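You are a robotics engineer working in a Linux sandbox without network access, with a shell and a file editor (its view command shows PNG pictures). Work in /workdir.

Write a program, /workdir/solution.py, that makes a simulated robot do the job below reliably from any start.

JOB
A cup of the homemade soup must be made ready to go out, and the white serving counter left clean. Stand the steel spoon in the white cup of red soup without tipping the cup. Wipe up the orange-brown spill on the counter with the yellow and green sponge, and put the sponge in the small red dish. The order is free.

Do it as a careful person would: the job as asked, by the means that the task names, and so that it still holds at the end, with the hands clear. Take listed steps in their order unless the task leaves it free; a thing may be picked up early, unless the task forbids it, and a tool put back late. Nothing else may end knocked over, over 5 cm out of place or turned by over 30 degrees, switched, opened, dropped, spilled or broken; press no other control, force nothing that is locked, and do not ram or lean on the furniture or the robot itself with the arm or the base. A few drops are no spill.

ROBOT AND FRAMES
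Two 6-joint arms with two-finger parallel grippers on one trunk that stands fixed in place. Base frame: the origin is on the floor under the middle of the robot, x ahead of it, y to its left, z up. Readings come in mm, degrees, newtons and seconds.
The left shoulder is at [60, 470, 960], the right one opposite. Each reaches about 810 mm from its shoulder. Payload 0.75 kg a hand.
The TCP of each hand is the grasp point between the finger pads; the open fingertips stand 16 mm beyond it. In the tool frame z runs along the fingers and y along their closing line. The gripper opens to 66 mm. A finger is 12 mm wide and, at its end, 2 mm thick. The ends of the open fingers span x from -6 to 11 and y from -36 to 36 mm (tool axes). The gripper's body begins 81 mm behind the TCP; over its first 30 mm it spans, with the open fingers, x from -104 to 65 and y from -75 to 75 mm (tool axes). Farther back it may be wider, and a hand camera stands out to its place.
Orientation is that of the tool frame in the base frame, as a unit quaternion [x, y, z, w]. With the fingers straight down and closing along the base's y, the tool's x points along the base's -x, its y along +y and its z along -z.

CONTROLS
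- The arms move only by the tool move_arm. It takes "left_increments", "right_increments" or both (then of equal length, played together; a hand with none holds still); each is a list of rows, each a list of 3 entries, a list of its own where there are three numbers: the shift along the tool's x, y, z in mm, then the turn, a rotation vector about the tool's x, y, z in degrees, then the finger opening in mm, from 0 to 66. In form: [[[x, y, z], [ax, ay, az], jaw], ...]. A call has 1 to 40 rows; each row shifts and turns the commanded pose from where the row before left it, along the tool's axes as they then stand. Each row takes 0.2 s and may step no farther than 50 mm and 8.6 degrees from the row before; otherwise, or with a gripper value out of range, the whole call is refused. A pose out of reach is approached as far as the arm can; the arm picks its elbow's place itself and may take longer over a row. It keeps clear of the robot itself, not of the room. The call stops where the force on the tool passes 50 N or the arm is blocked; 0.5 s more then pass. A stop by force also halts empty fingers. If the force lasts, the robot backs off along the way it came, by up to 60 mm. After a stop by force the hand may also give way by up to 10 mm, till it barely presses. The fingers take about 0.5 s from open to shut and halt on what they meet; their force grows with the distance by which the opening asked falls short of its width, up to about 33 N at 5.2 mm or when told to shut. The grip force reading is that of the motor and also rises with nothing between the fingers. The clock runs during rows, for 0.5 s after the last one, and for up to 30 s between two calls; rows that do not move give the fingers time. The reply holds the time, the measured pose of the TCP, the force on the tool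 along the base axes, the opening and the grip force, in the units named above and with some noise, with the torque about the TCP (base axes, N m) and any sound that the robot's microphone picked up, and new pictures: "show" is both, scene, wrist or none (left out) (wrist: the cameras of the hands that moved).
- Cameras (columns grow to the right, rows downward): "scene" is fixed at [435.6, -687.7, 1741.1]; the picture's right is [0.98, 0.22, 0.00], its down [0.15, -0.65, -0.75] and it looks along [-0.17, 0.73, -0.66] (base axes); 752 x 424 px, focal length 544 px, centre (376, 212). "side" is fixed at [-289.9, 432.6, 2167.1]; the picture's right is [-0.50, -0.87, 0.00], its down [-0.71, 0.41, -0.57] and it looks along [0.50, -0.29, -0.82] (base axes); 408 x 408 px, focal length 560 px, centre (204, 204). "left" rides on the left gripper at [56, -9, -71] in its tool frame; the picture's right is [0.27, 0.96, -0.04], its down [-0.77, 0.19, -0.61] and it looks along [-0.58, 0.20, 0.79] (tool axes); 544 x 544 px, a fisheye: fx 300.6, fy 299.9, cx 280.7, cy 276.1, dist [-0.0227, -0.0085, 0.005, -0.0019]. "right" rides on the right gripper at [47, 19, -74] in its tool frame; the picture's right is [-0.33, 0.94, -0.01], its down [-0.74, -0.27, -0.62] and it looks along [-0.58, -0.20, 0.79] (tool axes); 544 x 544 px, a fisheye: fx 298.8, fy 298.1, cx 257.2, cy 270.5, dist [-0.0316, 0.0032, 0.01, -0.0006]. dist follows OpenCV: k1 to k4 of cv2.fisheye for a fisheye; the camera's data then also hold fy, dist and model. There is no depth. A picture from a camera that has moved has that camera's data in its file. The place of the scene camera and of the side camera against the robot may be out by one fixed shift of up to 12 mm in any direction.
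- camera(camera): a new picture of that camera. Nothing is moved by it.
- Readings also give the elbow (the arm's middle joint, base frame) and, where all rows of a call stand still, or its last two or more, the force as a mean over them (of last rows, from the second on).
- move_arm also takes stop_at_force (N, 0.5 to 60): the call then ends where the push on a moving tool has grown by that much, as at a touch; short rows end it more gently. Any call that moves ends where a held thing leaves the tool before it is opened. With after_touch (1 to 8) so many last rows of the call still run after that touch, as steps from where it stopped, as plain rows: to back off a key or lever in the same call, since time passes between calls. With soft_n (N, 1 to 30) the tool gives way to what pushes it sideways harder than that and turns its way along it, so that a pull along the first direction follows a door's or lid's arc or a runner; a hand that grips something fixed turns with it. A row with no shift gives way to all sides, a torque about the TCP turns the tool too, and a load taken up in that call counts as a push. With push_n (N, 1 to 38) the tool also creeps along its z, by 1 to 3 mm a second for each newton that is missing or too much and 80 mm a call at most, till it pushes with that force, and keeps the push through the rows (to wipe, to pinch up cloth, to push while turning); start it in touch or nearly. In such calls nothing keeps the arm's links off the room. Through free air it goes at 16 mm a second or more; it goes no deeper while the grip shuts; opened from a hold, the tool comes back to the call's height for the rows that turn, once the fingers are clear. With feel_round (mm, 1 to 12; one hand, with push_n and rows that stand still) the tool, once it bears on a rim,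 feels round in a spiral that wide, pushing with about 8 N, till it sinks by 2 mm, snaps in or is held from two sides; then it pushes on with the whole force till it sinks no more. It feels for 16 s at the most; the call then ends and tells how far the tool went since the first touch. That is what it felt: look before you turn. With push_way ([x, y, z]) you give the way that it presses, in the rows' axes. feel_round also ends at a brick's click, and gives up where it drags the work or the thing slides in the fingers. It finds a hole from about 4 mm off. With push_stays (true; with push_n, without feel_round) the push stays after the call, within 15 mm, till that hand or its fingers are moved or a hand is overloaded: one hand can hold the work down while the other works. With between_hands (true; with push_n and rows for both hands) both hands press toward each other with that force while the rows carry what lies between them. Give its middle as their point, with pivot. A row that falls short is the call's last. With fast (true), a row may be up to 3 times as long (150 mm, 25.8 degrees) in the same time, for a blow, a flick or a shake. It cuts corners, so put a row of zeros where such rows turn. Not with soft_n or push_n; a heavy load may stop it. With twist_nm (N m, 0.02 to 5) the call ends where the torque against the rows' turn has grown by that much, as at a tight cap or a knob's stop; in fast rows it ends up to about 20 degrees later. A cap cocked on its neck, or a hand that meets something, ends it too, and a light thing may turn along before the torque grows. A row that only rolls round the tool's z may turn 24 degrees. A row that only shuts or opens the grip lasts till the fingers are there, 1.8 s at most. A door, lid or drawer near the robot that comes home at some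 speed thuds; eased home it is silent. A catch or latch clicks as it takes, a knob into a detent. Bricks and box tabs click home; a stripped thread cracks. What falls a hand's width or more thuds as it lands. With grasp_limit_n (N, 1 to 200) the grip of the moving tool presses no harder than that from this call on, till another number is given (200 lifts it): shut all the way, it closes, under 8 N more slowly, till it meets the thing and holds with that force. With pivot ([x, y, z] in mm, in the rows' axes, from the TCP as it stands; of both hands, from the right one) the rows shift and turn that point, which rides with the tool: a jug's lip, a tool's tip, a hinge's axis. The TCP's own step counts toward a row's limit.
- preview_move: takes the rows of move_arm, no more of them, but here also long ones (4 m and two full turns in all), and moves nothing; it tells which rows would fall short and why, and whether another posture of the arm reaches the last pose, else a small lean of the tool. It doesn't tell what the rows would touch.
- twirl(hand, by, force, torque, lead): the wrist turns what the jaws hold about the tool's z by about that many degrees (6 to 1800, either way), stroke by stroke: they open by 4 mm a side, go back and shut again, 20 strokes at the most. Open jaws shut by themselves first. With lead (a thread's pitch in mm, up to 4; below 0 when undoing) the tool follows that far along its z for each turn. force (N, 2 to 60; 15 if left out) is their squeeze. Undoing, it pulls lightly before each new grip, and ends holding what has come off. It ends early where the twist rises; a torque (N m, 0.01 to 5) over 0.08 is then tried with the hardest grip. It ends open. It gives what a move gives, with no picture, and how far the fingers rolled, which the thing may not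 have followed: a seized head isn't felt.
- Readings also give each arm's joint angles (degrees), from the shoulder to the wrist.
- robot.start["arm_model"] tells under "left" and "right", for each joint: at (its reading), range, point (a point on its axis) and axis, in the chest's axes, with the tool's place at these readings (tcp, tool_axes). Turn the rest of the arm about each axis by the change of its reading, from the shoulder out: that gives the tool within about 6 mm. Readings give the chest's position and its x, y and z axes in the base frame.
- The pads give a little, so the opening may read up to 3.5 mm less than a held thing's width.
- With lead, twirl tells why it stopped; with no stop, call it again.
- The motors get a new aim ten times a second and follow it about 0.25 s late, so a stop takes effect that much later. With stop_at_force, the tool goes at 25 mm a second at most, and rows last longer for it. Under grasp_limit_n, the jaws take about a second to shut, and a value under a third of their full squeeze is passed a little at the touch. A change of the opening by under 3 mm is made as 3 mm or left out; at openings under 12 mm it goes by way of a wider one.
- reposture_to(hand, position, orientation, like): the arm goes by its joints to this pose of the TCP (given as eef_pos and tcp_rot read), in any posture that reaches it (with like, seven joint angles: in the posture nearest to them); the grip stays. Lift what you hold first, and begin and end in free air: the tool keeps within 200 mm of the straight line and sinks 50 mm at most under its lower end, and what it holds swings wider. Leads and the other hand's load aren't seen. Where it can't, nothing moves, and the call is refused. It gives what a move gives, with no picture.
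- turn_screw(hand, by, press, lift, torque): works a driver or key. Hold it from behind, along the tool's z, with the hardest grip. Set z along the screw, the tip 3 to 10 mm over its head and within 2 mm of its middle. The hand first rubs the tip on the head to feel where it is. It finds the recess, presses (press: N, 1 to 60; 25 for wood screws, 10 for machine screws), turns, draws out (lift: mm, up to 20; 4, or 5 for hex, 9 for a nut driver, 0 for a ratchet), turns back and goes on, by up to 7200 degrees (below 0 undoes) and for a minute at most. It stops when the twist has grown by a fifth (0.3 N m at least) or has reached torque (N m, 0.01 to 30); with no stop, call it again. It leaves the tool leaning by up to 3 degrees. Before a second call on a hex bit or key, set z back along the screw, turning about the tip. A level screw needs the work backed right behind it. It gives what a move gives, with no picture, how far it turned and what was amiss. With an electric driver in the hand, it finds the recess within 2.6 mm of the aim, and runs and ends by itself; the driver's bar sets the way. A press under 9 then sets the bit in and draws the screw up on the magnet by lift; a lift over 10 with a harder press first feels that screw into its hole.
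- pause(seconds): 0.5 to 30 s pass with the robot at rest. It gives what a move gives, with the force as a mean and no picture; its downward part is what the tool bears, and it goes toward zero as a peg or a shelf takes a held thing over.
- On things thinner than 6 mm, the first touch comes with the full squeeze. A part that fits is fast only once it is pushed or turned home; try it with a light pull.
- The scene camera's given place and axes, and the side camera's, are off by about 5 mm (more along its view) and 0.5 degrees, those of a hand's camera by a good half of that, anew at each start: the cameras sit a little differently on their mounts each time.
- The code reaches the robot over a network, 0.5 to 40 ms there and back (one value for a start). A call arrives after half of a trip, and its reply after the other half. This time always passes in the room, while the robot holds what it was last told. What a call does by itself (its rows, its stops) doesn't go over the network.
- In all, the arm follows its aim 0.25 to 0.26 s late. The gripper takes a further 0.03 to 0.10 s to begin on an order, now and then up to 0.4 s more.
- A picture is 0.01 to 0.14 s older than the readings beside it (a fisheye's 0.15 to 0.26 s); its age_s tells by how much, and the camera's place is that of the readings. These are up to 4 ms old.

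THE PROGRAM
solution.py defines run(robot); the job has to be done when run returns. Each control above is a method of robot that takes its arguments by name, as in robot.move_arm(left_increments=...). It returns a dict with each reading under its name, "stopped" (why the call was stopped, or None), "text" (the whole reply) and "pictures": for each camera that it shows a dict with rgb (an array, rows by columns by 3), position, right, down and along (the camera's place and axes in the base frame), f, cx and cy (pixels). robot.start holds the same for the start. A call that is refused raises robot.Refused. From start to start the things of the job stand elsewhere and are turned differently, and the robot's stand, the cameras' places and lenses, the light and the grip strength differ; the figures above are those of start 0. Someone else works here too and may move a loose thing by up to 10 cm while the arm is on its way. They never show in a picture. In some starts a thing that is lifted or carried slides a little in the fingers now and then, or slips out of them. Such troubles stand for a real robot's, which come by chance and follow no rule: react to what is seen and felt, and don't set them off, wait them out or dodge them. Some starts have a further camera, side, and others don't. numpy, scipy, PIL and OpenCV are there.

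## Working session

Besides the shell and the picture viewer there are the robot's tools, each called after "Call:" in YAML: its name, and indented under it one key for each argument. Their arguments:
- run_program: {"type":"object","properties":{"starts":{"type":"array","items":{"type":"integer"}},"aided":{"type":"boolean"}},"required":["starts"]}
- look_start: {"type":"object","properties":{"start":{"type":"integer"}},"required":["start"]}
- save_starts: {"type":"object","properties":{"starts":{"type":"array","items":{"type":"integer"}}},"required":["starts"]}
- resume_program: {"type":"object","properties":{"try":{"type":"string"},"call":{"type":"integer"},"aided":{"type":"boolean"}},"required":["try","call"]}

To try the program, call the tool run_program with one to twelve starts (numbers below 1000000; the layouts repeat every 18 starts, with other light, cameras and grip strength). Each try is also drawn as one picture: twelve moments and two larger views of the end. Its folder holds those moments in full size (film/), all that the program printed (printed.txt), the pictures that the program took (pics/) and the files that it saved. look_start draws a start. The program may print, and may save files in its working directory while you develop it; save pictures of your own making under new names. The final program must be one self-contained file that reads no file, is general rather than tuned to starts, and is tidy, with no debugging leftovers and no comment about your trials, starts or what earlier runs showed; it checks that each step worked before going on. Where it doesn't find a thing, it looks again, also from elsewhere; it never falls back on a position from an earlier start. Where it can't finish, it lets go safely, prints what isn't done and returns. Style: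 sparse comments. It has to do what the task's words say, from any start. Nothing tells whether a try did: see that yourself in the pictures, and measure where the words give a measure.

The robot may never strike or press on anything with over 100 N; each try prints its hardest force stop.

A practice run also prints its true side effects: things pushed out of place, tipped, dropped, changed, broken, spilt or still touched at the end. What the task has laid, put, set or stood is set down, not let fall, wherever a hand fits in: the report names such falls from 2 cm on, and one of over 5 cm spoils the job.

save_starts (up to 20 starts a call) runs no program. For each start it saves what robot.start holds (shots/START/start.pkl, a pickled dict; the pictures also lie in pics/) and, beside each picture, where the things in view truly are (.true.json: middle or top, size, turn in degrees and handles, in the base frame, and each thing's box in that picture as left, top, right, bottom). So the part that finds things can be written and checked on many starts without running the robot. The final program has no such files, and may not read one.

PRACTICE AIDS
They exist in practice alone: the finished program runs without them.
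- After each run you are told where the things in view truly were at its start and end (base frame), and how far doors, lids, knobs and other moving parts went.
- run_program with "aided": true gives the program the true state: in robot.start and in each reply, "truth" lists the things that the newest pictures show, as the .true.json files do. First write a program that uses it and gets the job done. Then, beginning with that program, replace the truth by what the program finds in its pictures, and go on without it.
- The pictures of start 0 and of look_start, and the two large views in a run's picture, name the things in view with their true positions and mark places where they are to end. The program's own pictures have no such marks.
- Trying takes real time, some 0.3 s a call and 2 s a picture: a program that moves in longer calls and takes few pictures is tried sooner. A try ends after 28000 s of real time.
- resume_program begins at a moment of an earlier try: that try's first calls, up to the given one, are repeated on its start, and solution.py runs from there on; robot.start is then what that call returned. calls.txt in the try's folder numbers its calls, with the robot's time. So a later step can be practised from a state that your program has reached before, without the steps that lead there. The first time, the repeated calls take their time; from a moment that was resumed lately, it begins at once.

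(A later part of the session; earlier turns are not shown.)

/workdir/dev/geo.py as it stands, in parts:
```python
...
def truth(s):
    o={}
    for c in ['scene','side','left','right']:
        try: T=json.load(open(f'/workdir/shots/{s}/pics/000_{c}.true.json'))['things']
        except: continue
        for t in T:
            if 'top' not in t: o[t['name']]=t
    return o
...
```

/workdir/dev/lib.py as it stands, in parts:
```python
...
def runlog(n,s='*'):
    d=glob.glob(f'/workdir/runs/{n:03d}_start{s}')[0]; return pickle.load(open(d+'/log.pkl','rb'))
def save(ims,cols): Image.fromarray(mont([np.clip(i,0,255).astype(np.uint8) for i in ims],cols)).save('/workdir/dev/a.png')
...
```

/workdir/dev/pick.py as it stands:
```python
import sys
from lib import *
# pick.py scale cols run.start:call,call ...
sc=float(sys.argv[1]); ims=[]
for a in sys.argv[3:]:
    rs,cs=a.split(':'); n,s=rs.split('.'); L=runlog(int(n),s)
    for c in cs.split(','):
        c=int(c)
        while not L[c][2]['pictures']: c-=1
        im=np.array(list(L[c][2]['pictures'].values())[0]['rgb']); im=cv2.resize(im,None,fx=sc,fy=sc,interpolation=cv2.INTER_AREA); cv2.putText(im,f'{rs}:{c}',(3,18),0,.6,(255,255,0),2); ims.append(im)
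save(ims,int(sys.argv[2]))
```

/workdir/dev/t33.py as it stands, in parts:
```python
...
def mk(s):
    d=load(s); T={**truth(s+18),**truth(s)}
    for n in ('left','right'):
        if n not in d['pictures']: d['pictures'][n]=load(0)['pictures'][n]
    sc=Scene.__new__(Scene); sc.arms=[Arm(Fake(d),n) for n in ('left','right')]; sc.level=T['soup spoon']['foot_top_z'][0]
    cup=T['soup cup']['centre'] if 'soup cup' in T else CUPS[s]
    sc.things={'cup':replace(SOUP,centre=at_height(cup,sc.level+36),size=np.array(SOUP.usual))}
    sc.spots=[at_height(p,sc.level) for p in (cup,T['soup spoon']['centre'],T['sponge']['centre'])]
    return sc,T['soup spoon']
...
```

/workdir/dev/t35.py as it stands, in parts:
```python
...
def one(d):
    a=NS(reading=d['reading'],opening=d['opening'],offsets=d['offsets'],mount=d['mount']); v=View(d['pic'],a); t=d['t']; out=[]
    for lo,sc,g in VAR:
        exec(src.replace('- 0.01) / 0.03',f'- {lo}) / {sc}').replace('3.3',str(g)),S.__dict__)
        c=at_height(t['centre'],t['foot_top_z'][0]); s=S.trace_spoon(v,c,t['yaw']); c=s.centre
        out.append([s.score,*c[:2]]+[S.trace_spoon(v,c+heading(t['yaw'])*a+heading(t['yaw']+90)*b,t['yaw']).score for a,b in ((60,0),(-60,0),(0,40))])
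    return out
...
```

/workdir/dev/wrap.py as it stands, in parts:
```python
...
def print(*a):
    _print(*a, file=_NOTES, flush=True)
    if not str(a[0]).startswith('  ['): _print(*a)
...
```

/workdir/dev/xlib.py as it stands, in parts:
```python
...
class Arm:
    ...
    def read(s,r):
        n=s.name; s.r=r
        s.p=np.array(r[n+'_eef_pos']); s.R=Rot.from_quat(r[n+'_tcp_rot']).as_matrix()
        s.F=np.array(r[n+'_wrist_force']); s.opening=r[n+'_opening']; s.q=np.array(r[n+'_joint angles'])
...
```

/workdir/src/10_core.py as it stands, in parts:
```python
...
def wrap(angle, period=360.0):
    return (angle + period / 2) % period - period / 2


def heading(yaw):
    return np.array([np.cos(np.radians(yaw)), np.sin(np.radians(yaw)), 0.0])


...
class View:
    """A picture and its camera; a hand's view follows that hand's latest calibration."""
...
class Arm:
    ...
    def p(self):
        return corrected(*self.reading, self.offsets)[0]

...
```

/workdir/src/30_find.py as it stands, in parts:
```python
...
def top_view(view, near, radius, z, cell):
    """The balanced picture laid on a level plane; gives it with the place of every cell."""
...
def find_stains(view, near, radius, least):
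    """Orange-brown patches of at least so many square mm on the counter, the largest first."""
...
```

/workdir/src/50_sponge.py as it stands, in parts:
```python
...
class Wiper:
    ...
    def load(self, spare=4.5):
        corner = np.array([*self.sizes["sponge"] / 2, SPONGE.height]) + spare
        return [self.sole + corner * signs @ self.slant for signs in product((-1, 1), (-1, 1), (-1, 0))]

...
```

View /workdir/dev/a.png

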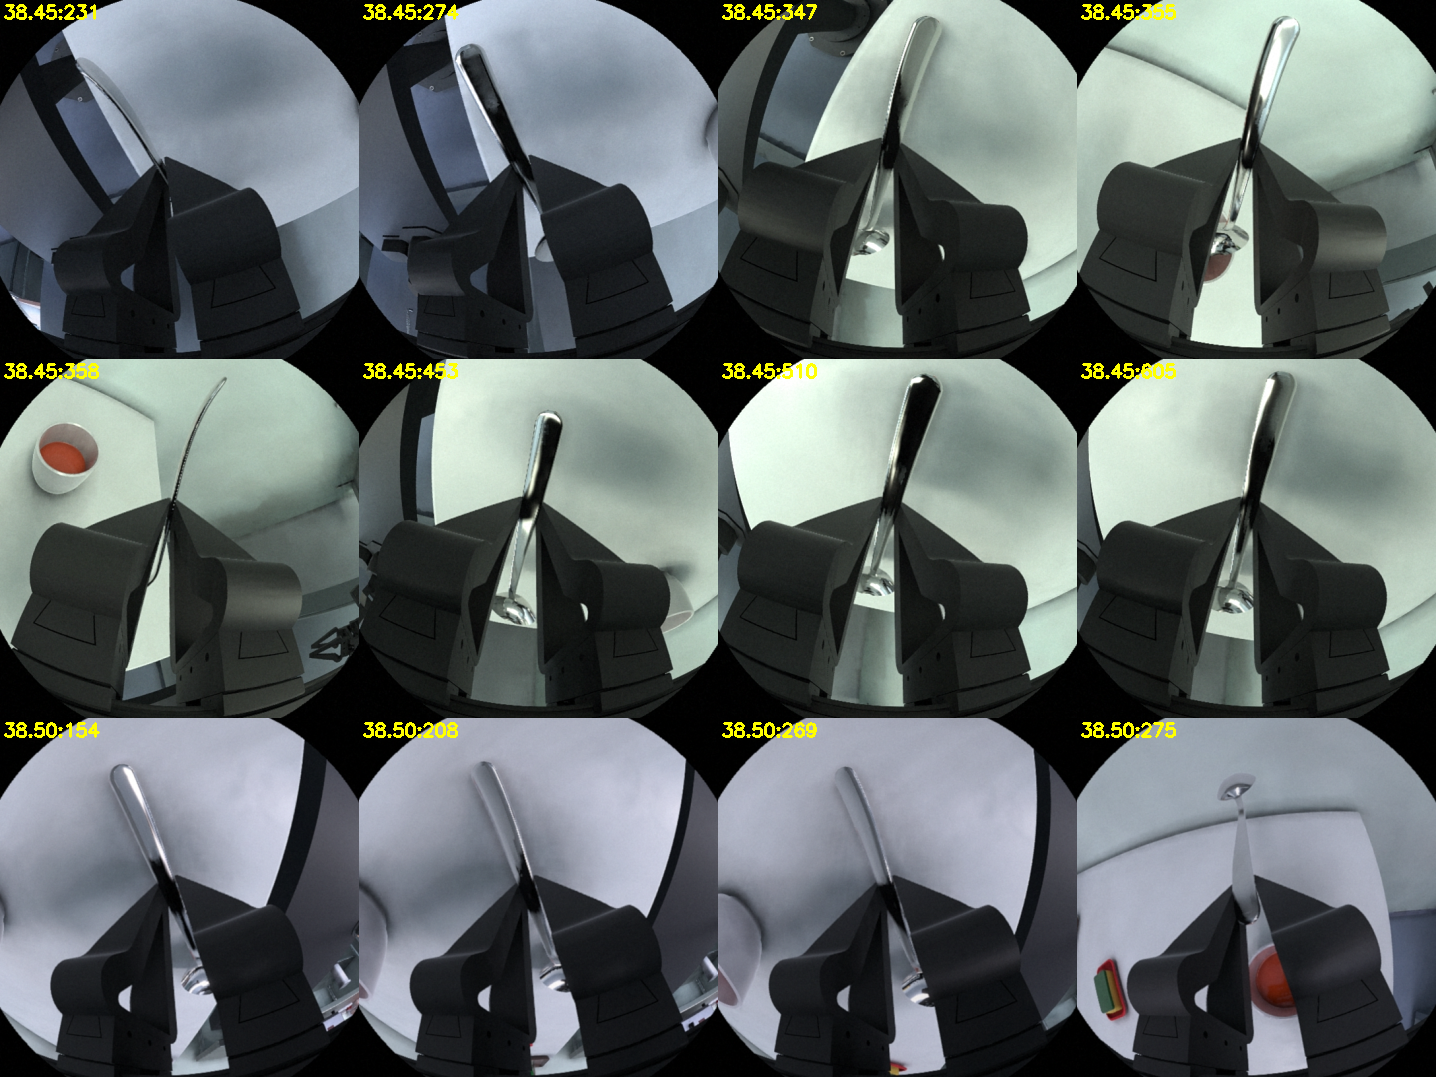

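```bash
cd /workdir/dev && cat > t40.py <<'E'
from lib import *
for d0 in sorted(glob.glob('/workdir/runs/03[1-8]_start*')):
    try: L=pickle.load(open(d0+'/log.pkl','rb'))
    except Exception: continue
    M=[(i,k,r) for i,(n,k,r) in enumerate(L) if n=='move_arm']
    out=[]; t0=None
    for j,(i,k,r) in enumerate(M):
        h='left' if 'left_increments' in k else 'right'; jaw=k[h+'_increments'][-1][2]
        if jaw==0:
            if t0 is None: t0=r['clock']; out.append('|%.1f'%r[h+'_opening']); last=r[h+'_opening']; gone=False
            if not gone and abs(r[h+'_opening']-last)>0.35: out.append('%.1fs:%.1f'%(r['clock']-t0,r[h+'_opening'])); last=r[h+'_opening']
            if not gone and r[h+'_opening']<1: gone=True; out.append('GONE')
            te=r['clock']
        elif t0 is not None:
            if not gone: out.append('(%.0fs)'%(te-t0))
            t0=None
        if jaw==40 and r.get('stopped'): out.append('sp%.0f'%r[h+'_finger_force'])
    print(d0[14:],' '.join(out))
E
python3 t40.py | cut -c1-260
```

```text
031_start10 sp6 sp7 sp7 sp8 sp7 sp8 sp7 sp7 sp6 sp8 |8.1 (42s)
031_start12 |9.3 (53s)
031_start13 
031_start14 |8.6 (22s)
031_start16 sp8 sp8 sp7 sp8 sp9 sp7 sp8 sp10 sp8 sp8 sp8 sp7 sp13 sp10 |10.4 (33s)
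031_start17 |8.2 11.0s:7.8 (24s)
031_start4 sp8 sp5 sp6 sp8 sp8 sp7 sp8 sp6 sp8 sp7 sp8 |8.0 (32s)
031_start5 sp6 |8.6 (37s)
031_start6 |8.1 2.9s:0.0 GONE |8.4 (27s)
031_start7 |9.1 (36s)
031_start8 |9.5 40.3s:9.1 (40s)
031_start9 sp8 |8.6 21.3s:0.0 GONE |2.6 (32s)
032_start0 sp10
032_start1 sp7
032_start10 sp7
032_start11 sp6
032_start13 
032_start15 sp7
032_start16 
032_start2 sp8
032_start3 
032_start4 sp8
032_start8 
032_start9 sp8 |8.2 (20s)
033_start0 |7.3 (35s)
033_start15 |6.2 (24s)
033_start2 
033_start4 |7.3 (23s)
034_start1 sp8 |8.0 (41s)
034_start10 sp6 |7.0 17.0s:6.5 (37s)
034_start12 |8.1 (39s)
034_start13 |7.6 11.3s:7.1 (75s)
034_start16 |7.6 15.4s:7.2 (31s)
034_start17 |7.1 19.8s:6.6 (30s)
034_start2 sp7 |7.4 (26s)
034_start3 |8.1 (26s)
034_start5 |7.1 (23s)
034_start6 |7.0 1.6s:0.0 GONE |7.3 29.8s:6.7 34.0s:6.2 (46s)
034_start7 |7.4 (34s)
034_start8 |8.2 2.2s:0.0 GONE |8.2 20.6s:7.8 (58s)
035_start10 sp7 |7.0 (29s)
035_start18 sp7 |7.5 (26s)
035_start22 sp8 |7.6 (40s)
035_start24 |7.0 (31s)
035_start27 sp7 |7.8 (47s)
035_start28 sp6 |7.0 (50s)
035_start29 |7.6 (19s)
035_start30 
035_start31 
035_start32 |7.4 (20s)
035_start33 |7.2 (17s)
035_start6 |7.3 9.5s:6.7 (29s)
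036_start11 |11.0 (9s) |9.2 (20s)
036_start15 |10.8 (8s) |8.6 (22s)
036_start17 |10.0 (9s) |8.2 (19s)
036_start2 |10.6 (8s) |7.9 (35s)
036_start4 |10.7 (9s) |7.3 (23s)
036_start7 |10.3 (7s) |7.2 0.9s:8.6 1.6s:7.2 (18s)
037_start30 |7.6 (17s)
037_start31 |7.7 1.8s:0.0 GONE |7.7 20.2s:7.3 (43s)
037_start36 |7.4 (30s)
037_start37 |7.7 (26s)
037_start38 |6.8 (31s)
037_start39 |8.0 (31s)
037_start40 |7.2 (23s)
037_start41 sp7 sp7 sp6 |6.9 (25s)
037_start42 sp7 |7.1 (33s)
037_start43 |7.3 (18s)
037_start44 |7.8 (27s)
037_start45 |7.8 5.4s:0.0 GONE |7.8 11.6s:7.3 (27s)
038_start37 |7.8 (27s)
038_start45 |7.9 1.0s:0.0 GONE |7.8 1.7s:0.0 GONE |7.6 1.0s:1.6 (6s) |7.6 5.5s:0.0 GONE |7.6 21.4s:1.9 34.8s:0.0 GONE |8.8 5.4s:0.0 GONE |7.9 5.0s:0.0 GONE |7.6 1.7s:0.0 GONE |7.8 (32s)
038_start46 sp6 |7.4 (27s)
038_start47 sp8 |7.5 (20s)
038_start48 sp7 |7.8 (18s)
038_start49 |7.7 (42s)
038_start50 |7.6 3.8s:0.0 GONE |7.2 3.0s:8.8 4.2s:0.0 GONE |7.2 8.2s:8.0 20.0s:7.2 22.2s:0.0 GONE
038_start51 sp8 |7.3 (7s) |7.0 (26s)
038_start52 |8.1 (32s)
038_start53 sp7 |7.4 (32s)
038_start54 |7.8 5.8s:0.0 GONE
038_start55 |3.6 1.2s:0.0 GONE |6.5 1.1s:1.8 (4s) |7.8 (33s)
```

```bash
cd /workdir/dev && cat > t41.py <<'E'
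from lib import *
def dump(n,s,a,b):
    L=runlog(n,s); print('==',n,s)
    for i in range(a,b):
        nm,k,r=L[i]
        T=[t for t in r.get('truth') or [] if t['name']=='soup spoon']
        if nm=='move_arm':
            h='left' if 'left_increments' in k else 'right'
            print(i,r['clock'],len(k[h+'_increments']),'jaw',k[h+'_increments'][-1][2],r[h+'_opening'],r[h+'_finger_force'],r[h+'_eef_pos'],(r['stopped'] or '')[:200])
        elif T: print(i,'   true',T[0]['centre'],T[0]['tilt'])
import sys
for a in sys.argv[1:]: dump(*map(int,a.split(',')))
E
python3 t41.py 38,50,203,212 38,50,264,283 38,45,145,151 38,45,226,232; grep -n "shut" ../runs/036_start7/notes.txt
```

```text
== 38 50
203 253.7 2 jaw 34.0 34.4 1.4 [425.6, -178.2, 957.6] 
204 254.4 1 jaw 34.0 34.4 0.9 [425.5, -178.2, 957.5] 
205 256.1 5 jaw 0.0 7.2 33.4 [423.4, -178.6, 957.9] 
206 257.3 3 jaw 0.0 7.2 32.6 [422.3, -179.6, 973.0] 
207 258.0 1 jaw 0.0 7.2 33.0 [422.4, -179.5, 973.4] 
208    true [415.0, -162.0, 968.0] 17
209 259.1 2 jaw 0.0 8.8 0.0 [434.0, -178.8, 983.3] 
210 260.3 28 jaw 0.0 0.0 24.6 [434.4, -178.3, 990.5] stopped in row 1 (right hand): the held thing left the tool; the commanded pose is now the measured one
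211 266.2 27 jaw 0.0 0.0 25.1 [627.0, -142.6, 1109.3] 
== 38 50
264 329.6 2 jaw 34.0 33.2 0.2 [432.4, -183.8, 958.3] 
265 330.3 1 jaw 34.0 33.2 0.1 [432.5, -183.8, 958.3] 
266 332.1 5 jaw 0.0 7.2 32.9 [432.1, -183.7, 958.4] 
267 333.0 2 jaw 0.0 7.2 33.0 [429.2, -184.7, 975.9] 
268 333.7 1 jaw 0.0 7.2 33.1 [429.2, -184.6, 977.3] 
269    true [422.0, -169.0, 971.0] 19
270 334.8 2 jaw 0.0 7.2 33.6 [431.6, -184.4, 978.9] 
271 340.3 25 jaw 0.0 8.0 32.6 [630.3, -144.4, 1102.0] 
272 341.7 4 jaw 0.0 8.0 32.3 [625.3, -145.2, 1119.5] 
273 342.8 3 jaw 0.0 8.0 32.5 [627.0, -145.8, 1130.2] 
274 343.5 1 jaw 0.0 8.0 33.2 [627.0, -145.9, 1130.2] 
275    true [697.0, -129.0, 1129.0] 169
276 350.0 29 jaw 0.0 8.0 33.1 [416.2, -134.3, 1082.1] 
277 352.1 8 jaw 0.0 7.2 33.2 [429.3, -170.3, 1019.7] 
278 354.3 8 jaw 0.0 0.0 28.6 [431.8, -186.3, 960.4] 
279 355.4 3 jaw 0.0 0.0 28.7 [431.7, -186.4, 960.4] 
280 356.5 3 jaw 0.0 0.0 28.1 [434.7, -181.8, 965.1] 
281 358.1 4 jaw 34.0 34.0 0.2 [434.7, -180.0, 965.2] 
282 359.8 6 jaw 34.0 34.0 0.1 [432.9, -179.5, 1052.1] 
== 38 45
145 185.8 2 jaw 34.0 33.8 0.1 [374.0, -81.6, 985.7] 
146 186.5 1 jaw 34.0 33.8 0.2 [373.9, -81.7, 985.8] 
147 188.2 5 jaw 0.0 7.9 33.3 [371.9, -81.7, 985.9] 
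148 189.2 2 jaw 0.0 0.0 16.2 [371.4, -81.8, 1025.7] 
149 190.0 1 jaw 0.0 0.0 25.5 [371.3, -81.8, 1026.8] stopped in row 1 (right hand): the held thing left the tool; the commanded pose is now the measured one
150    true [373.0, -89.0, 978.0] 0
== 38 45
226 293.6 2 jaw 34.0 34.0 0.2 [365.1, -67.0, 985.7] 
227 294.4 1 jaw 34.0 34.0 0.1 [365.1, -67.0, 985.7] 
228 296.1 5 jaw 0.0 7.6 33.0 [364.1, -66.6, 985.7] 
229 297.1 2 jaw 0.0 1.6 33.1 [362.9, -67.6, 1022.6] 
230 297.8 1 jaw 0.0 1.6 32.6 [363.0, -67.5, 1023.5] 
231    true [368.0, -85.0, 1018.0] 93
15:49 shut [0.6 -0.5 2.7] 10.3 923.1
30:96 shut [0.4 0.6 -1.4] 7.20 921.7
```

```bash
cd /workdir && for s in 54 51 55; do echo == $s; grep -E "style|shut|hold|Trouble|left the tool|heard|draw|below|TRUE down| spoon|release" runs/038_start$s/notes.txt | cut -c1-170 | head -34; done; cd dev; python3 - <<'E'
from lib import *
L=runlog(38,54)
print([(i,list(r['pictures'])[0]) for i,(n,k,r) in enumerate(L) if r['pictures'] and 150<i<260])
E
```

```text
== 54
111 release 0.75 [49.7 30.4 68.9 -53.9 39.0 -112.3]
114 release 1.16 [49.9 30.0 68.8 -53.5 39.7 -112.8]
120 spoon ([336.8 -135.8 958.4] 80.0 0.82)
123 spoon ([336.8 -133.8 958.4] 80.0 0.79)
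123 style right 2.45 Grasp(along=-20, pitch=-10, roll=0)
127 spoon ([334.9 -132.5 958.4] 82.0 0.70)
130 spoon ([335.8 -133.7 958.4] 81.0 0.78)
144 shut [1.8 -0.6 -4.4] 7.80 954.0
147 hold 7.80 20.5 0.89 -20 -10
148 release 0.10 [50.0 29.6 69.5 -54.0 39.2 -112.3]
  [149 row 6 (right hand): the held thing left the tool]
Trouble: the spoon has slipped out
169 spoon None
Trouble: the spoon is not where it was seen
Trouble: the spoon is nowhere to be seen
242 spoon ([866.8 -207.0 955.3] 260.0 0.44)
246 spoon None
Trouble: the spoon is not where it was seen
Trouble: the spoon is nowhere to be seen
320 spoon None
Trouble: the spoon is not where it was seen
Trouble: the spoon is nowhere to be seen
393 spoon None
Trouble: the spoon is not where it was seen
Trouble: the spoon is nowhere to be seen
466 spoon None
Trouble: the spoon is not where it was seen
Not done: the spoon does not stand in the cup
== 51
  [44 row 2 (left hand): the held thing left the tool]
  [89 row 2 (left hand): the held thing left the tool]
116 release 3.17 [40.8 43.7 57.3 69.8 32.0 105.1]
119 release 3.99 [40.6 42.2 59.3 70.6 32.0 104.1]
125 spoon ([372.3 22.9 930.9] 275.0 0.51)
128 spoon ([372.3 26.9 930.9] 275.0 0.49)
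128 style right 6.52 Grasp(along=-20, pitch=-20, roll=0)
133 spoon ([371.8 21.9 930.9] 276.0 0.67)
137 spoon ([371.7 22.9 930.9] 276.0 0.58)
150 shut [0.9 0.0 -0.7] 7.30 929.9
153 hold 7.30 32.9 0.91 -18 -22
Trouble: the cup is out of reach
169 release 4.00 [-37.1 35.9 65.0 -62.0 49.4 -71.9]
172 release 4.28 [-37.0 35.3 65.2 -61.6 49.8 -72.8]
178 spoon ([381.0 19.8 932.8] 275.0 0.68)
181 spoon ([383.0 21.8 932.8] 275.0 0.61)
181 style left 4.34 Grasp(along=-20, pitch=0, roll=0)
185 spoon ([382.5 16.8 932.8] 276.0 0.60)
189 spoon ([382.7 14.8 932.8] 275.0 0.70)
201 shut [0.1 -0.5 -4.4] 7.00 929.2
204 hold 7.00 33.0 0.75 -17 0
205 release 5.06 [-36.9 35.3 65.7 -61.9 49.6 -72.1]
211 hold 6.90 32.9 0.81 -16 4
211 below 1555 0
211 release 6.09 [-37.8 34.7 64.8 -55.6 48.7 -77.6]
218 TRUE down [-31.0 -30.0 80.0] 48.0 59 believed [-29.0 -29.1 79.3] 61.6
== 55
105 release 0.42 [50.9 23.6 67.6 -21.4 44.8 -148.1]
108 release 1.26 [50.7 24.7 65.3 -20.8 46.3 -149.5]
115 spoon ([320.8 -91.5 987.7] 270.0 0.66)
118 spoon ([320.8 -89.5 987.7] 270.0 0.45)
118 style right 0.62 Grasp(along=-20, pitch=0, roll=0)
123 spoon ([334.5 -118.0 987.7] 261.0 0.10)
127 spoon ([334.8 -116.0 987.7] 261.0 0.10)
Trouble: the spoon is not under the hand
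129 release 0.62 [50.8 24.3 66.0 -21.1 45.8 -149.1]
133 release 0.60 [50.7 24.2 66.0 -21.1 45.6 -149.2]
140 spoon None
Trouble: the spoon is not where it was seen
144 release 0.50 [50.8 24.0 66.6 -21.3 45.1 -148.9]
148 release 0.52 [50.7 23.8 66.5 -21.2 45.1 -149.0]
155 spoon ([373.2 -119.1 986.6] 275.0 0.69)
158 spoon ([373.2 -121.1 986.6] 270.0 0.74)
158 style right 13.7 Grasp(along=10, pitch=-10, roll=0)
162 spoon ([378.1 -119.6 986.6] 275.0 0.69)
165 spoon ([374.1 -118.8 986.6] 272.0 0.55)
179 shut [-0.2 0.2 -2.7] 3.60 983.9
179 draw [-34.6 20.0 0.0] (11.6 inf)
Trouble: the spoon had to be drawn to a better place first
190 release 0.42 [50.8 23.8 66.9 -21.4 44.7 -148.8]
194 release 0.33 [50.7 23.3 67.5 -21.6 44.1 -148.5]
201 spoon ([353.4 -104.8 984.0] 240.0 0.47)
204 spoon ([353.4 -106.8 984.0] 235.0 0.48)
204 style right 18.7 Grasp(along=-20, pitch=-20, roll=-8)
207 spoon ([336.5 -121.4 984.0] 231.0 0.42)
210 spoon ([352.9 -103.4 984.0] 237.0 0.54)
214 spoon ([340.5 -115.4 984.0] 234.0 0.51)
218 spoon ([342.2 -113.0 984.0] 234.0 0.51)
235 shut [0.5 -0.8 -1.0] 6.50 982.2
238 hold 1.80 32.8 0.06 -23 -20
Trouble: the spoon sits askew in the fingers
[(153, 'right'), (158, 'right'), (161, 'right'), (164, 'right'), (165, 'scene'), (166, 'side'), (169, 'right'), (174, 'right'), (177, 'right'), (180, 'right'), (183, 'right'), (186, 'right'), (190, 'left'), (193, 'left'), (196, 'left'), (199, 'left'), (202, 'left'), (205, 'left'), (209, 'right'), (212, 'right'), (216, 'left'), (219, 'left'), (222, 'left'), (225, 'left'), (230, 'right'), (233, 'right'), (236, 'right'), (237, 'scene'), (238, 'side'), (242, 'right'), (246, 'right'), (251, 'right'), (254, 'right'), (257, 'right')]
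```

```bash
cd /workdir/dev && python3 pick.py 0.66 4 38.54:169,177,209,212,166,165 38.55:140,165,204,218
```

```text
(no output)
```

View /workdir/dev/a.png

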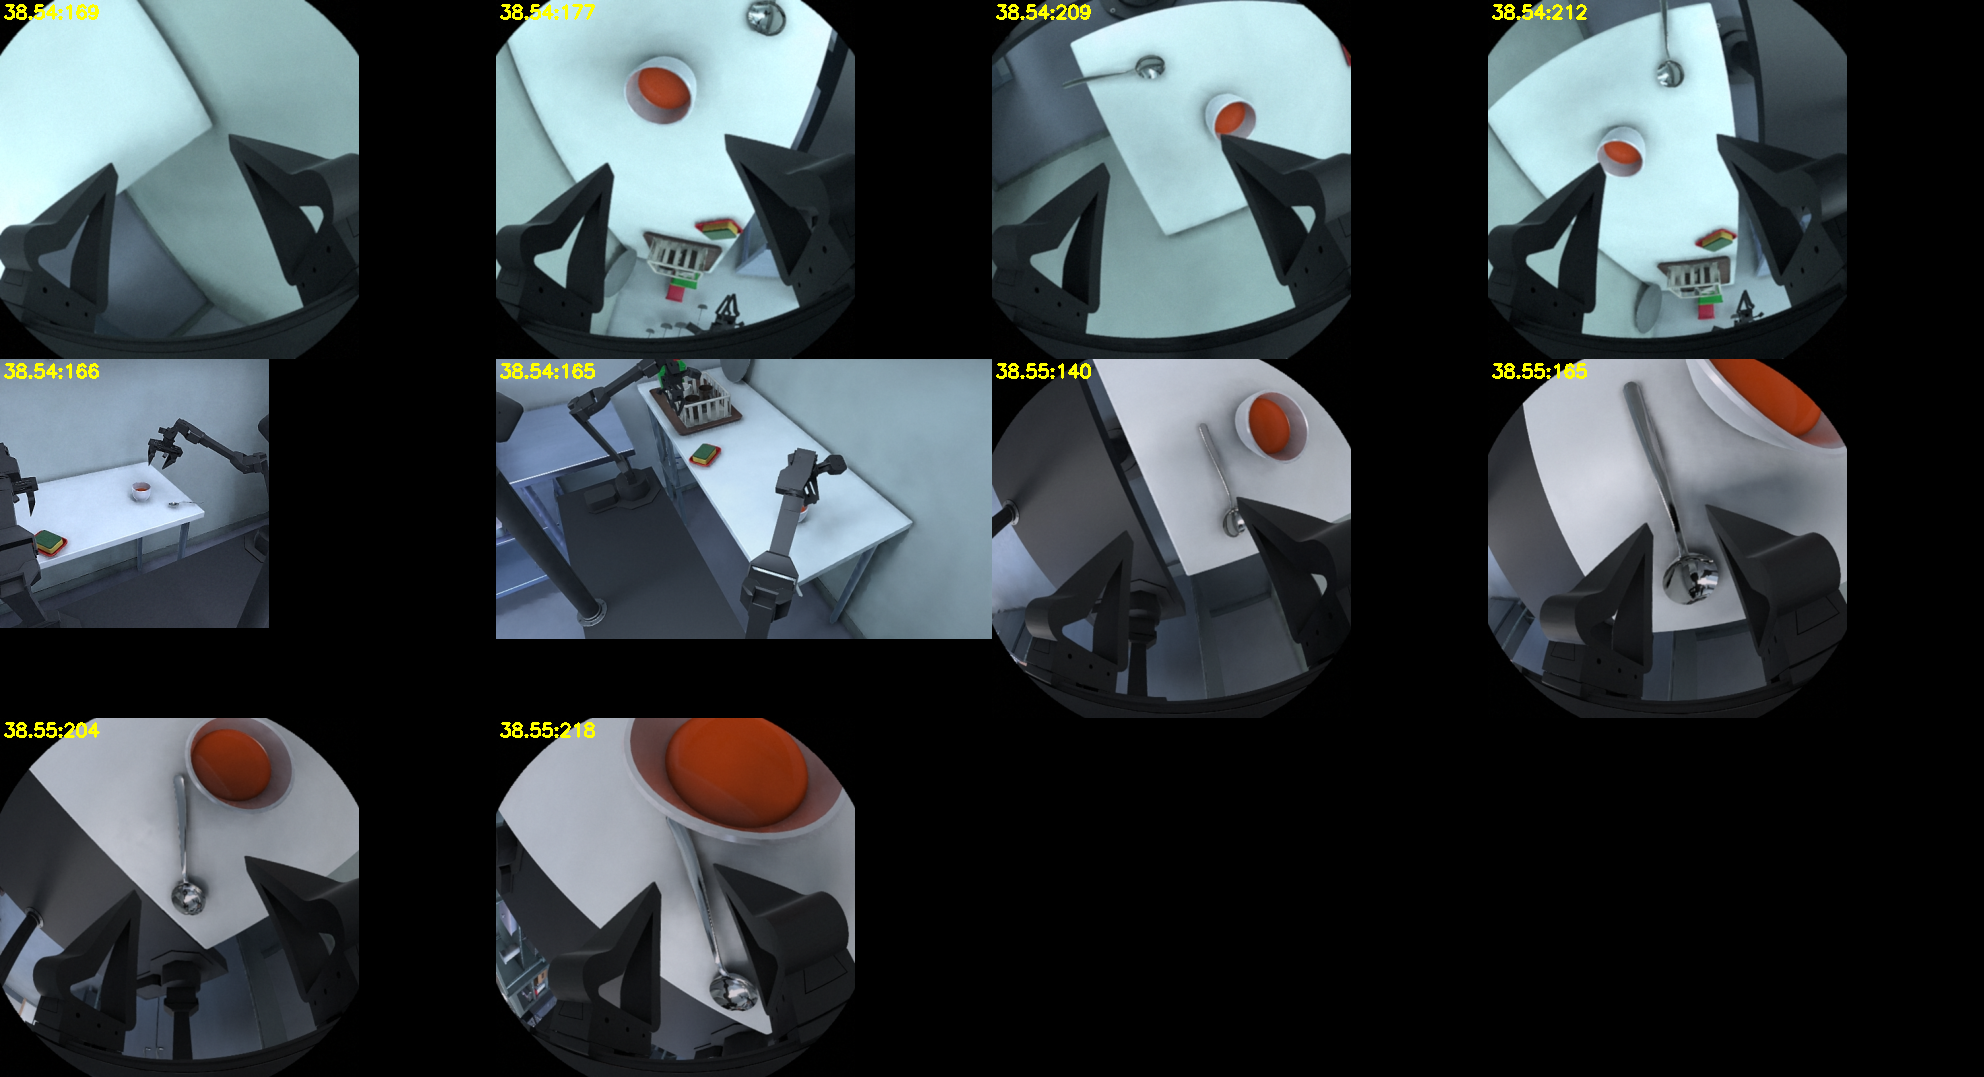

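```bash
cd /workdir/dev && cat > t42.py <<'E'
from lib import *
for n,s in ((31,6),(31,9),(34,6),(34,8),(37,31),(37,45),(38,45),(38,50),(38,51),(38,54),(38,55)):
    L=runlog(n,s); print('==',n,s); wait=None; hold=False; last=None
    for i,(nm,k,r) in enumerate(L):
        T=[t for t in r.get('truth') or [] if t['name']=='soup spoon']
        if nm=='move_arm':
            h='left' if 'left_increments' in k else 'right'; jaw=k[h+'_increments'][-1][2]
            if jaw==0 and r[h+'_opening']>1: hold=True; hand=np.array(r[h+'_eef_pos']); op=r[h+'_opening']
            elif hold: hold=False; wait=(i,jaw,np.array(r[h+'_eef_pos']),op)
        if T:
            t=T[0]
            if wait:
                d=np.array(t['centre'])-wait[2]; w=heading(last['yaw'])
                print(wait[0],'jaw',wait[1],'op',wait[3],'height %.0f along %.0f across %.0f dyaw %.0f tilt'%(-d[2],d@w-20,np.cross(w,d)[2],wrap(t['yaw']-last['yaw'])),t['tilt'],t['centre']); wait=None
            if not hold: last=t
E
python3 t42.py
```

```text
== 31 6
208 jaw 0.0 op 8.1 height 49 along -1 across -2 dyaw -1 tilt 4 [404.0, -68.0, 939.0]
257 jaw 18.0 op 8.4 height 46 along -26 across 9 dyaw 109 tilt 43 [602.0, -76.0, 994.0]
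== 31 9
237 jaw 0.0 op 8.6 height 42 along -21 across 24 dyaw 112 tilt 44 [527.0, 41.0, 1054.0]
318 jaw 18.0 op 2.6 height 96 along 7 across -20 dyaw -77 tilt 0 [585.0, -42.0, 978.0]
== 34 6
141 jaw 0.0 op 7.0 height 48 along -23 across -1 dyaw -2 tilt 0 [405.0, -72.0, 939.0]
215 jaw 18.0 op 6.2 height 27 along -16 across -9 dyaw 66 tilt 44 [649.0, -83.0, 995.0]
== 34 8
157 jaw 0.0 op 8.2 height 18 along -5 across -3 dyaw -1 tilt 0 [252.0, -195.0, 975.0]
237 jaw 18.0 op 7.6 height 34 along -10 across -2 dyaw -71 tilt 43 [501.0, 5.0, 1032.0]
== 37 31
142 jaw 0.0 op 7.7 height 50 along -10 across -2 dyaw 4 tilt 4 [393.0, -69.0, 972.0]
211 jaw 18.0 op 7.0 height 24 along -22 across -1 dyaw -114 tilt 45 [599.0, -107.0, 1029.0]
== 37 45
154 jaw 0.0 op 7.8 height 134 along -82 across -1 dyaw 10 tilt 4 [395.0, -7.0, 978.0]
239 jaw 66.0 op 7.3 height 220 along 69 across 115 dyaw -135 tilt 3 [594.0, -126.0, 978.0]
== 38 45
148 jaw 0.0 op 7.9 height 41 along -11 across -0 dyaw 2 tilt 6 [373.0, -91.0, 985.0]
186 jaw 0.0 op 7.8 height 44 along -7 across -4 dyaw 0 tilt 17 [367.0, -85.0, 978.0]
235 jaw 34.0 op 1.6 height 8 along -3 across 4 dyaw 5 tilt 13 [371.0, -82.0, 978.0]
276 jaw 0.0 op 7.6 height 150 along -100 across -8 dyaw 5 tilt 13 [370.0, 14.0, 978.0]
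361 jaw 0.0 op 1.8 height 1 along -2 across -0 dyaw -7 tilt 90 [419.0, 4.0, 988.0]
455 jaw 0.0 op 8.8 height 150 along -34 across -2 dyaw 5 tilt 6 [465.0, 35.0, 978.0]
512 jaw 0.0 op 7.9 height 132 along -34 across 2 dyaw -1 tilt 17 [464.0, 62.0, 978.0]
566 jaw 0.0 op 7.6 height 49 along -5 across 5 dyaw -1 tilt 0 [466.0, 69.0, 978.0]
627 jaw 18.0 op 7.5 height 32 along -2 across 20 dyaw -52 tilt 43 [637.0, -2.0, 1036.0]
== 38 50
155 jaw 0.0 op 7.6 height 28 along -3 across 2 dyaw -2 tilt 17 [418.0, -160.0, 952.0]
210 jaw 0.0 op 8.8 height 38 along -6 across 4 dyaw -3 tilt 17 [425.0, -167.0, 952.0]
278 jaw 0.0 op 7.2 height -1 along -97 across 16 dyaw 175 tilt 88 [442.0, -264.0, 961.0]
== 38 51
158 jaw 34.0 op 7.3 height 14 along 2 across 3 dyaw 0 tilt 0 [384.0, 20.0, 932.0]
219 jaw 18.0 op 6.9 height 32 along -13 across 8 dyaw 141 tilt 43 [493.0, -21.0, 987.0]
== 38 54
149 jaw 0.0 op 7.8 height 151 along -127 across 4 dyaw 0 tilt 17 [363.0, -231.0, 958.0]
== 38 55
180 jaw 0.0 op 3.6 height -2 along -37 across -6 dyaw -9 tilt 84 [359.0, -114.0, 1001.0]
241 jaw 34.0 op 1.8 height 9 along -12 across -7 dyaw 24 tilt 11 [334.0, -104.0, 989.0]
298 jaw 18.0 op 7.6 height 31 along -31 across -26 dyaw -39 tilt 43 [468.0, -13.0, 1046.0]
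```

```bash
cd /workdir/dev && cat > t43.py <<'E'
from lib import *
for d0 in sorted(glob.glob('/workdir/runs/03[4-8]_start*')):
    L=pickle.load(open(d0+'/log.pkl','rb')); out=[]; n=0; sp=[]
    for i,(nm,k,r) in enumerate(L):
        if nm!='move_arm': continue
        h='left' if 'left_increments' in k else 'right'; jaw=k[h+'_increments'][-1][2]; o,f=r[h+'_opening'],r[h+'_finger_force']
        if jaw==0 and o>1:
            n+=1
            if f<31: out.append((i,o,f))
        if jaw==40: sp.append((i,o,f))
    sp=np.array(sp); odd=[] if not len(sp) else [tuple(x) for x in sp.tolist() if abs(x[1]-np.median(sp[:,1]))>0.7 or x[2]<0.6*np.median(sp[:,2])]
    if out or odd: print(d0[14:],n,out,'sponge',odd)
E
python3 t43.py | cut -c1-250; grep -h " hold " ../runs/03[4-8]_start*/notes.txt | awk '{print int($6)}' | sort -n | uniq -c | tr '\n' ';'
```

```text
034_start2 14 [(148, 7.4, 22.0), (149, 7.4, 22.2), (150, 7.4, 21.5), (152, 7.4, 21.5), (153, 7.4, 21.6), (154, 7.4, 21.9), (155, 7.4, 21.6), (156, 7.4, 22.0), (158, 7.4, 21.5), (159, 7.4, 21.9), (160, 7.4, 21.6), (161, 7.4, 22.2), (162, 7.4, 22.0), (
034_start3 16 [(162, 8.1, 28.3), (163, 8.1, 28.3), (164, 8.1, 28.6), (166, 8.1, 27.9), (167, 8.1, 28.0), (168, 8.1, 27.6), (169, 8.1, 27.9), (170, 8.1, 28.1), (171, 8.1, 27.5), (173, 8.1, 28.0), (174, 8.1, 28.2), (175, 8.1, 27.9), (176, 8.1, 28.2), (
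034_start5 14 [(143, 7.1, 26.0), (144, 7.1, 25.4), (145, 7.1, 25.9), (147, 7.1, 25.7), (148, 7.1, 26.2), (149, 7.1, 25.8), (150, 7.1, 26.3), (151, 7.1, 25.7), (153, 7.1, 26.1), (154, 7.1, 26.5), (155, 7.1, 25.7), (156, 7.1, 26.1), (157, 7.1, 26.3), (
034_start6 29 [(140, 7.0, 26.0), (178, 7.3, 26.1), (179, 7.3, 26.4), (180, 7.3, 26.6), (182, 7.3, 25.9), (183, 7.0, 26.1), (184, 7.0, 26.1), (185, 7.0, 26.1), (186, 7.0, 25.8), (188, 7.0, 25.6), (189, 7.0, 26.1), (191, 7.0, 26.0), (192, 7.0, 26.4), (
034_start7 15 [(150, 7.4, 29.9), (151, 7.4, 28.6), (152, 7.4, 28.9), (154, 7.4, 29.0), (155, 7.4, 28.9), (156, 7.2, 29.2), (157, 7.2, 29.0), (158, 7.2, 29.0), (159, 7.2, 28.9), (161, 7.2, 28.5), (162, 7.2, 29.0), (163, 7.2, 29.6), (164, 7.2, 28.8), (
034_start8 33 [(155, 8.2, 30.9), (156, 8.2, 30.7), (199, 8.2, 30.8), (201, 8.2, 30.4), (203, 7.8, 30.6), (205, 7.8, 30.8), (206, 7.8, 30.5), (208, 7.8, 30.8), (215, 7.6, 30.8), (217, 7.6, 30.8), (222, 7.6, 30.8), (223, 7.6, 30.9), (230, 7.6, 30.9), (
035_start18 13 [(153, 7.5, 30.9), (157, 7.5, 30.5), (158, 7.5, 30.7), (161, 7.5, 30.5), (163, 7.5, 30.9), (164, 7.5, 30.4), (165, 7.5, 30.9), (166, 7.5, 30.6), (167, 7.5, 30.8)] sponge []
035_start22 18 [(141, 7.6, 27.3), (142, 7.6, 26.9), (143, 7.6, 26.8), (145, 7.6, 27.1), (146, 7.6, 27.2), (147, 7.6, 27.0), (148, 7.6, 26.6), (149, 7.6, 27.3), (151, 7.6, 26.9), (152, 7.6, 26.8), (154, 7.6, 27.3), (155, 7.6, 26.8), (157, 7.6, 26.8), 
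035_start28 25 [(145, 7.0, 23.4), (146, 7.0, 23.0), (147, 7.0, 22.5), (149, 7.0, 22.5), (150, 7.0, 23.1), (151, 7.0, 23.0), (152, 7.0, 23.2), (153, 7.0, 23.6), (154, 7.0, 23.2), (156, 7.0, 23.4), (157, 7.0, 22.9), (158, 7.0, 23.0), (159, 7.0, 23.3), 
035_start29 13 [(148, 7.6, 30.5), (150, 7.6, 30.9), (153, 7.6, 30.4), (154, 7.6, 30.7), (157, 7.6, 30.4), (160, 7.6, 30.8)] sponge []
035_start31 0 [] sponge [(43.0, 47.9, 5.3)]
035_start6 18 [(141, 7.3, 25.3), (142, 7.3, 26.0), (143, 7.3, 25.6), (145, 7.3, 26.5), (146, 6.7, 26.3), (147, 6.7, 26.2), (148, 6.7, 26.2), (150, 6.4, 26.4), (151, 6.4, 26.2), (153, 6.4, 26.0), (154, 6.4, 25.9), (155, 6.4, 26.1), (156, 6.4, 26.2), (
036_start11 22 [(46, 11.0, 22.1), (47, 11.0, 21.7), (48, 11.0, 22.1), (49, 11.0, 21.7), (50, 11.0, 22.2), (51, 11.0, 22.5), (52, 11.0, 22.3), (53, 11.0, 21.7), (95, 9.2, 22.0), (96, 9.2, 22.5), (97, 9.2, 21.9), (99, 9.2, 22.7), (100, 9.2, 21.8), (101
036_start15 21 [(45, 10.8, 22.1), (46, 10.8, 22.1), (47, 10.8, 21.9), (48, 10.8, 22.0), (49, 10.8, 21.4), (50, 10.8, 22.2), (51, 10.8, 22.3), (52, 10.8, 21.7), (108, 8.6, 22.3), (109, 8.6, 22.2), (110, 8.6, 22.0), (112, 8.6, 22.1), (113, 8.4, 22.3), 
036_start2 27 [(52, 10.6, 21.9), (53, 10.4, 22.2), (54, 10.4, 22.3), (55, 10.4, 21.8), (56, 10.4, 22.2), (57, 10.4, 21.9), (58, 10.4, 22.2), (59, 10.4, 21.9), (107, 7.9, 22.1), (108, 7.9, 22.3), (109, 7.9, 22.6), (111, 7.9, 21.7), (112, 8.1, 22.0), (
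036_start7 21 [(49, 10.3, 29.0), (50, 10.3, 28.9), (51, 10.3, 28.9), (52, 10.3, 28.7), (53, 10.3, 29.0), (54, 10.3, 29.1), (55, 10.3, 28.9), (56, 10.3, 28.7), (96, 7.2, 28.7), (97, 8.6, 0.0), (98, 7.2, 29.1), (100, 7.2, 28.5), (101, 7.2, 28.8), (102,
037_start30 12 [(148, 7.6, 28.3), (149, 7.6, 27.7), (150, 7.6, 28.1), (152, 7.6, 27.9), (153, 7.6, 27.9), (154, 7.6, 28.1), (155, 7.6, 28.6), (157, 7.6, 27.9), (158, 7.6, 27.8), (159, 7.6, 28.3), (160, 7.6, 28.2), (161, 7.6, 28.0)] sponge []
037_start39 18 [(144, 8.0, 30.4), (145, 8.0, 30.0), (146, 8.0, 29.9), (148, 8.0, 29.5), (149, 8.0, 30.0), (150, 8.0, 30.1), (151, 8.0, 30.1), (153, 8.0, 29.6), (154, 8.0, 30.3), (156, 7.7, 29.9), (157, 7.7, 30.2), (158, 7.7, 29.8), (159, 7.7, 30.6), 
038_start46 14 [(141, 7.4, 21.0), (142, 7.4, 20.6), (143, 7.4, 20.8), (145, 7.4, 20.9), (146, 7.2, 20.9), (147, 7.2, 21.1), (148, 7.2, 20.9), (149, 7.2, 21.2), (151, 7.2, 21.1), (152, 7.2, 20.8), (153, 7.2, 20.9), (154, 7.2, 21.1), (155, 7.2, 20.9), 
038_start48 13 [(145, 7.8, 28.2), (146, 7.8, 28.2), (147, 7.8, 27.1), (149, 7.8, 28.4), (150, 7.8, 28.3), (151, 7.8, 28.1), (152, 7.8, 27.8), (154, 7.8, 28.1), (155, 7.8, 28.6), (156, 7.8, 28.5), (157, 7.8, 27.9), (158, 7.8, 28.2), (159, 7.8, 28.1)] 
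038_start49 20 [(149, 7.7, 21.6), (150, 7.7, 20.9), (151, 7.7, 21.3), (153, 7.7, 20.5), (154, 7.7, 21.2), (155, 7.7, 20.8), (156, 7.7, 21.3), (157, 7.7, 20.8), (159, 7.7, 20.9), (160, 7.7, 21.1), (162, 7.7, 21.2), (163, 7.7, 21.0), (164, 7.7, 21.5), 
038_start50 17 [(209, 8.8, 0.0)] sponge []
038_start52 15 [(146, 8.1, 29.1), (147, 8.1, 28.7), (148, 8.1, 29.2), (150, 8.1, 29.4), (151, 8.1, 29.2), (152, 8.1, 29.4), (153, 8.1, 29.0), (154, 8.1, 29.0), (155, 8.1, 28.9), (157, 8.1, 28.5), (158, 8.1, 29.4), (159, 8.1, 29.1), (160, 8.1, 28.8), 
038_start53 16 [(148, 7.4, 23.8), (149, 7.4, 23.4), (150, 7.4, 24.1), (152, 7.4, 24.0), (153, 7.4, 23.9), (154, 7.4, 23.9), (155, 7.4, 24.0), (156, 7.4, 23.9), (157, 7.4, 23.9), (159, 7.4, 23.9), (160, 7.4, 24.6), (161, 7.4, 24.1), (162, 7.4, 23.9), 
038_start54 4 [(144, 7.8, 19.5), (145, 7.8, 19.9), (146, 7.8, 20.5), (148, 7.8, 20.3)] sponge []
      1 -45;      1 -39;      1 -36;      4 -35;      2 -33;      2 -32;      1 -28;      2 -27;      2 -26;      3 -25;      4 -24;     10 -23;     12 -22;     20 -21;     20 -20;     18 -19;     17 -18;     15 -17;      7 -16;      4 -15;      7 -14;      3 -13;      2 -12;      1 -9;      1 -8;
```

```bash
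cd /workdir && for f in runs/03[5-8]_start*/notes.txt; do python3 - "$f" <<'E'
import sys,re
t=open(sys.argv[1]).read()
m=re.findall(r'TRUE down \[(.*?)\].*believed \[(.*?)\]',t); s=re.findall(r'shut \[(.*?)\]',t)
if m:
    a,b=[list(map(float,x.split())) for x in m[-1]]
    g=len(re.findall(r'glance \S+ \[',t[t.rindex('shut'):]))
    print(sys.argv[1][5:16],'z %.0f'%a[2],'err',[round(x-y) for x,y in zip(a,b)],'shut z',s[-1].split()[2],'glances',g,'n',len(s))
E
done
```

```text
035_start10 z 79 err [2, 4, 2] shut z -2.8 glances 0 n 1
035_start18 z 78 err [1, 0, -3] shut z -3.5 glances 0 n 1
035_start22 z 81 err [2, -1, 4] shut z -1.4 glances 1 n 1
035_start24 z 86 err [3, 0, 1] shut z -4.1 glances 0 n 1
035_start27 z 81 err [0, 4, 1] shut z -6.7 glances 1 n 1
035_start28 z 76 err [2, 2, 3] shut z -3.1 glances 1 n 1
035_start29 z 86 err [1, -2, 2] shut z -4.6 glances 0 n 1
035_start32 z 85 err [3, -1, 2] shut z -3.8 glances 0 n 1
035_start33 z 84 err [0, 3, 7] shut z 2.5 glances 0 n 1
035_start6/ z 74 err [7, 3, 1] shut z -4.6 glances 1 n 1
036_start11 z 78 err [1, -1, -1] shut z 0.7 glances 0 n 2
036_start15 z 79 err [1, -1, 2] shut z 1.4 glances 0 n 2
036_start17 z 80 err [5, -11, 4] shut z 2.0 glances 0 n 2
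036_start2/ z 77 err [0, -2, 5] shut z 2.1 glances 1 n 2
036_start4/ z 78 err [2, 2, -1] shut z -1.1 glances 0 n 2
036_start7/ z 75 err [1, 8, -3] shut z -1.4 glances 0 n 2
037_start30 z 82 err [0, 0, -4] shut z -2.0 glances 0 n 1
037_start31 z 78 err [4, 2, -1] shut z -3.4 glances 1 n 2
037_start36 z 81 err [0, -2, 4] shut z -4.4 glances 1 n 1
037_start37 z 78 err [1, 2, -4] shut z -3.8 glances 0 n 1
037_start38 z 79 err [2, 2, 4] shut z -2.4 glances 1 n 1
037_start39 z 82 err [3, 0, 1] shut z -5.7 glances 1 n 1
037_start40 z 80 err [0, 3, 1] shut z -0.8 glances 0 n 1
037_start41 z 77 err [2, -1, -2] shut z -3.7 glances 0 n 1
037_start42 z 80 err [4, 2, 2] shut z -4.7 glances 1 n 1
037_start43 z 92 err [-6, -5, 14] shut z -3.4 glances 0 n 1
037_start44 z 82 err [0, 0, -3] shut z -4.6 glances 0 n 1
038_start37 z 80 err [2, 2, -2] shut z -3.6 glances 0 n 1
038_start45 z 81 err [0, 0, 6] shut z -2.6 glances 1 n 9
038_start46 z 74 err [0, 1, 0] shut z -0.1 glances 0 n 1
038_start47 z 79 err [2, -1, -1] shut z -2.2 glances 0 n 1
038_start48 z 84 err [0, 0, -2] shut z -1.3 glances 0 n 1
038_start49 z 81 err [-1, 1, 0] shut z -5.7 glances 1 n 1
038_start51 z 80 err [-2, -1, 1] shut z -4.4 glances 0 n 2
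038_start52 z 84 err [1, 2, -6] shut z -6.0 glances 0 n 1
038_start53 z 85 err [2, 2, 0] shut z -4.4 glances 0 n 1
038_start55 z 86 err [1, -1, 2] shut z -0.9 glances 0 n 3
```

```bash
cd /workdir/dev && cat > t44.py <<'E'
from lib import *
ims=[]
for s in range(18):
    d=load(s); T={**truth(s+18),**truth(s)}; z=T['soup spoon']['foot_top_z'][0]
    v=View(d['pictures']['scene']); c=(np.array(T['soup spoon']['centre'])+T['sponge']['centre'])/2+[80,0,0]; c[2]=z
    im,pl=top_view(v,c,450,z,3.0); im=np.clip(im*200,0,255).astype(np.uint8).copy()
    st=find_stains(v,c,500,600)
    def mark(p,col): cv2.circle(im,(int((p[0]-c[0]+450)/3),int((p[1]-c[1]+450)/3)),3,col,-1)
    mark(T['soup spoon']['centre'],(0,0,255))
    if 'soup cup' in T: mark(T['soup cup']['centre'],(255,0,0))
    if st and 'soup cup' in T: mark((st[0].centre+T['soup cup']['centre'])/2,(0,255,0))
    cv2.putText(im,str(s),(3,18),0,.6,(255,255,0),2); ims.append(im)
save(ims,6)
E
python3 t44.py
```

```text
(no output)
```

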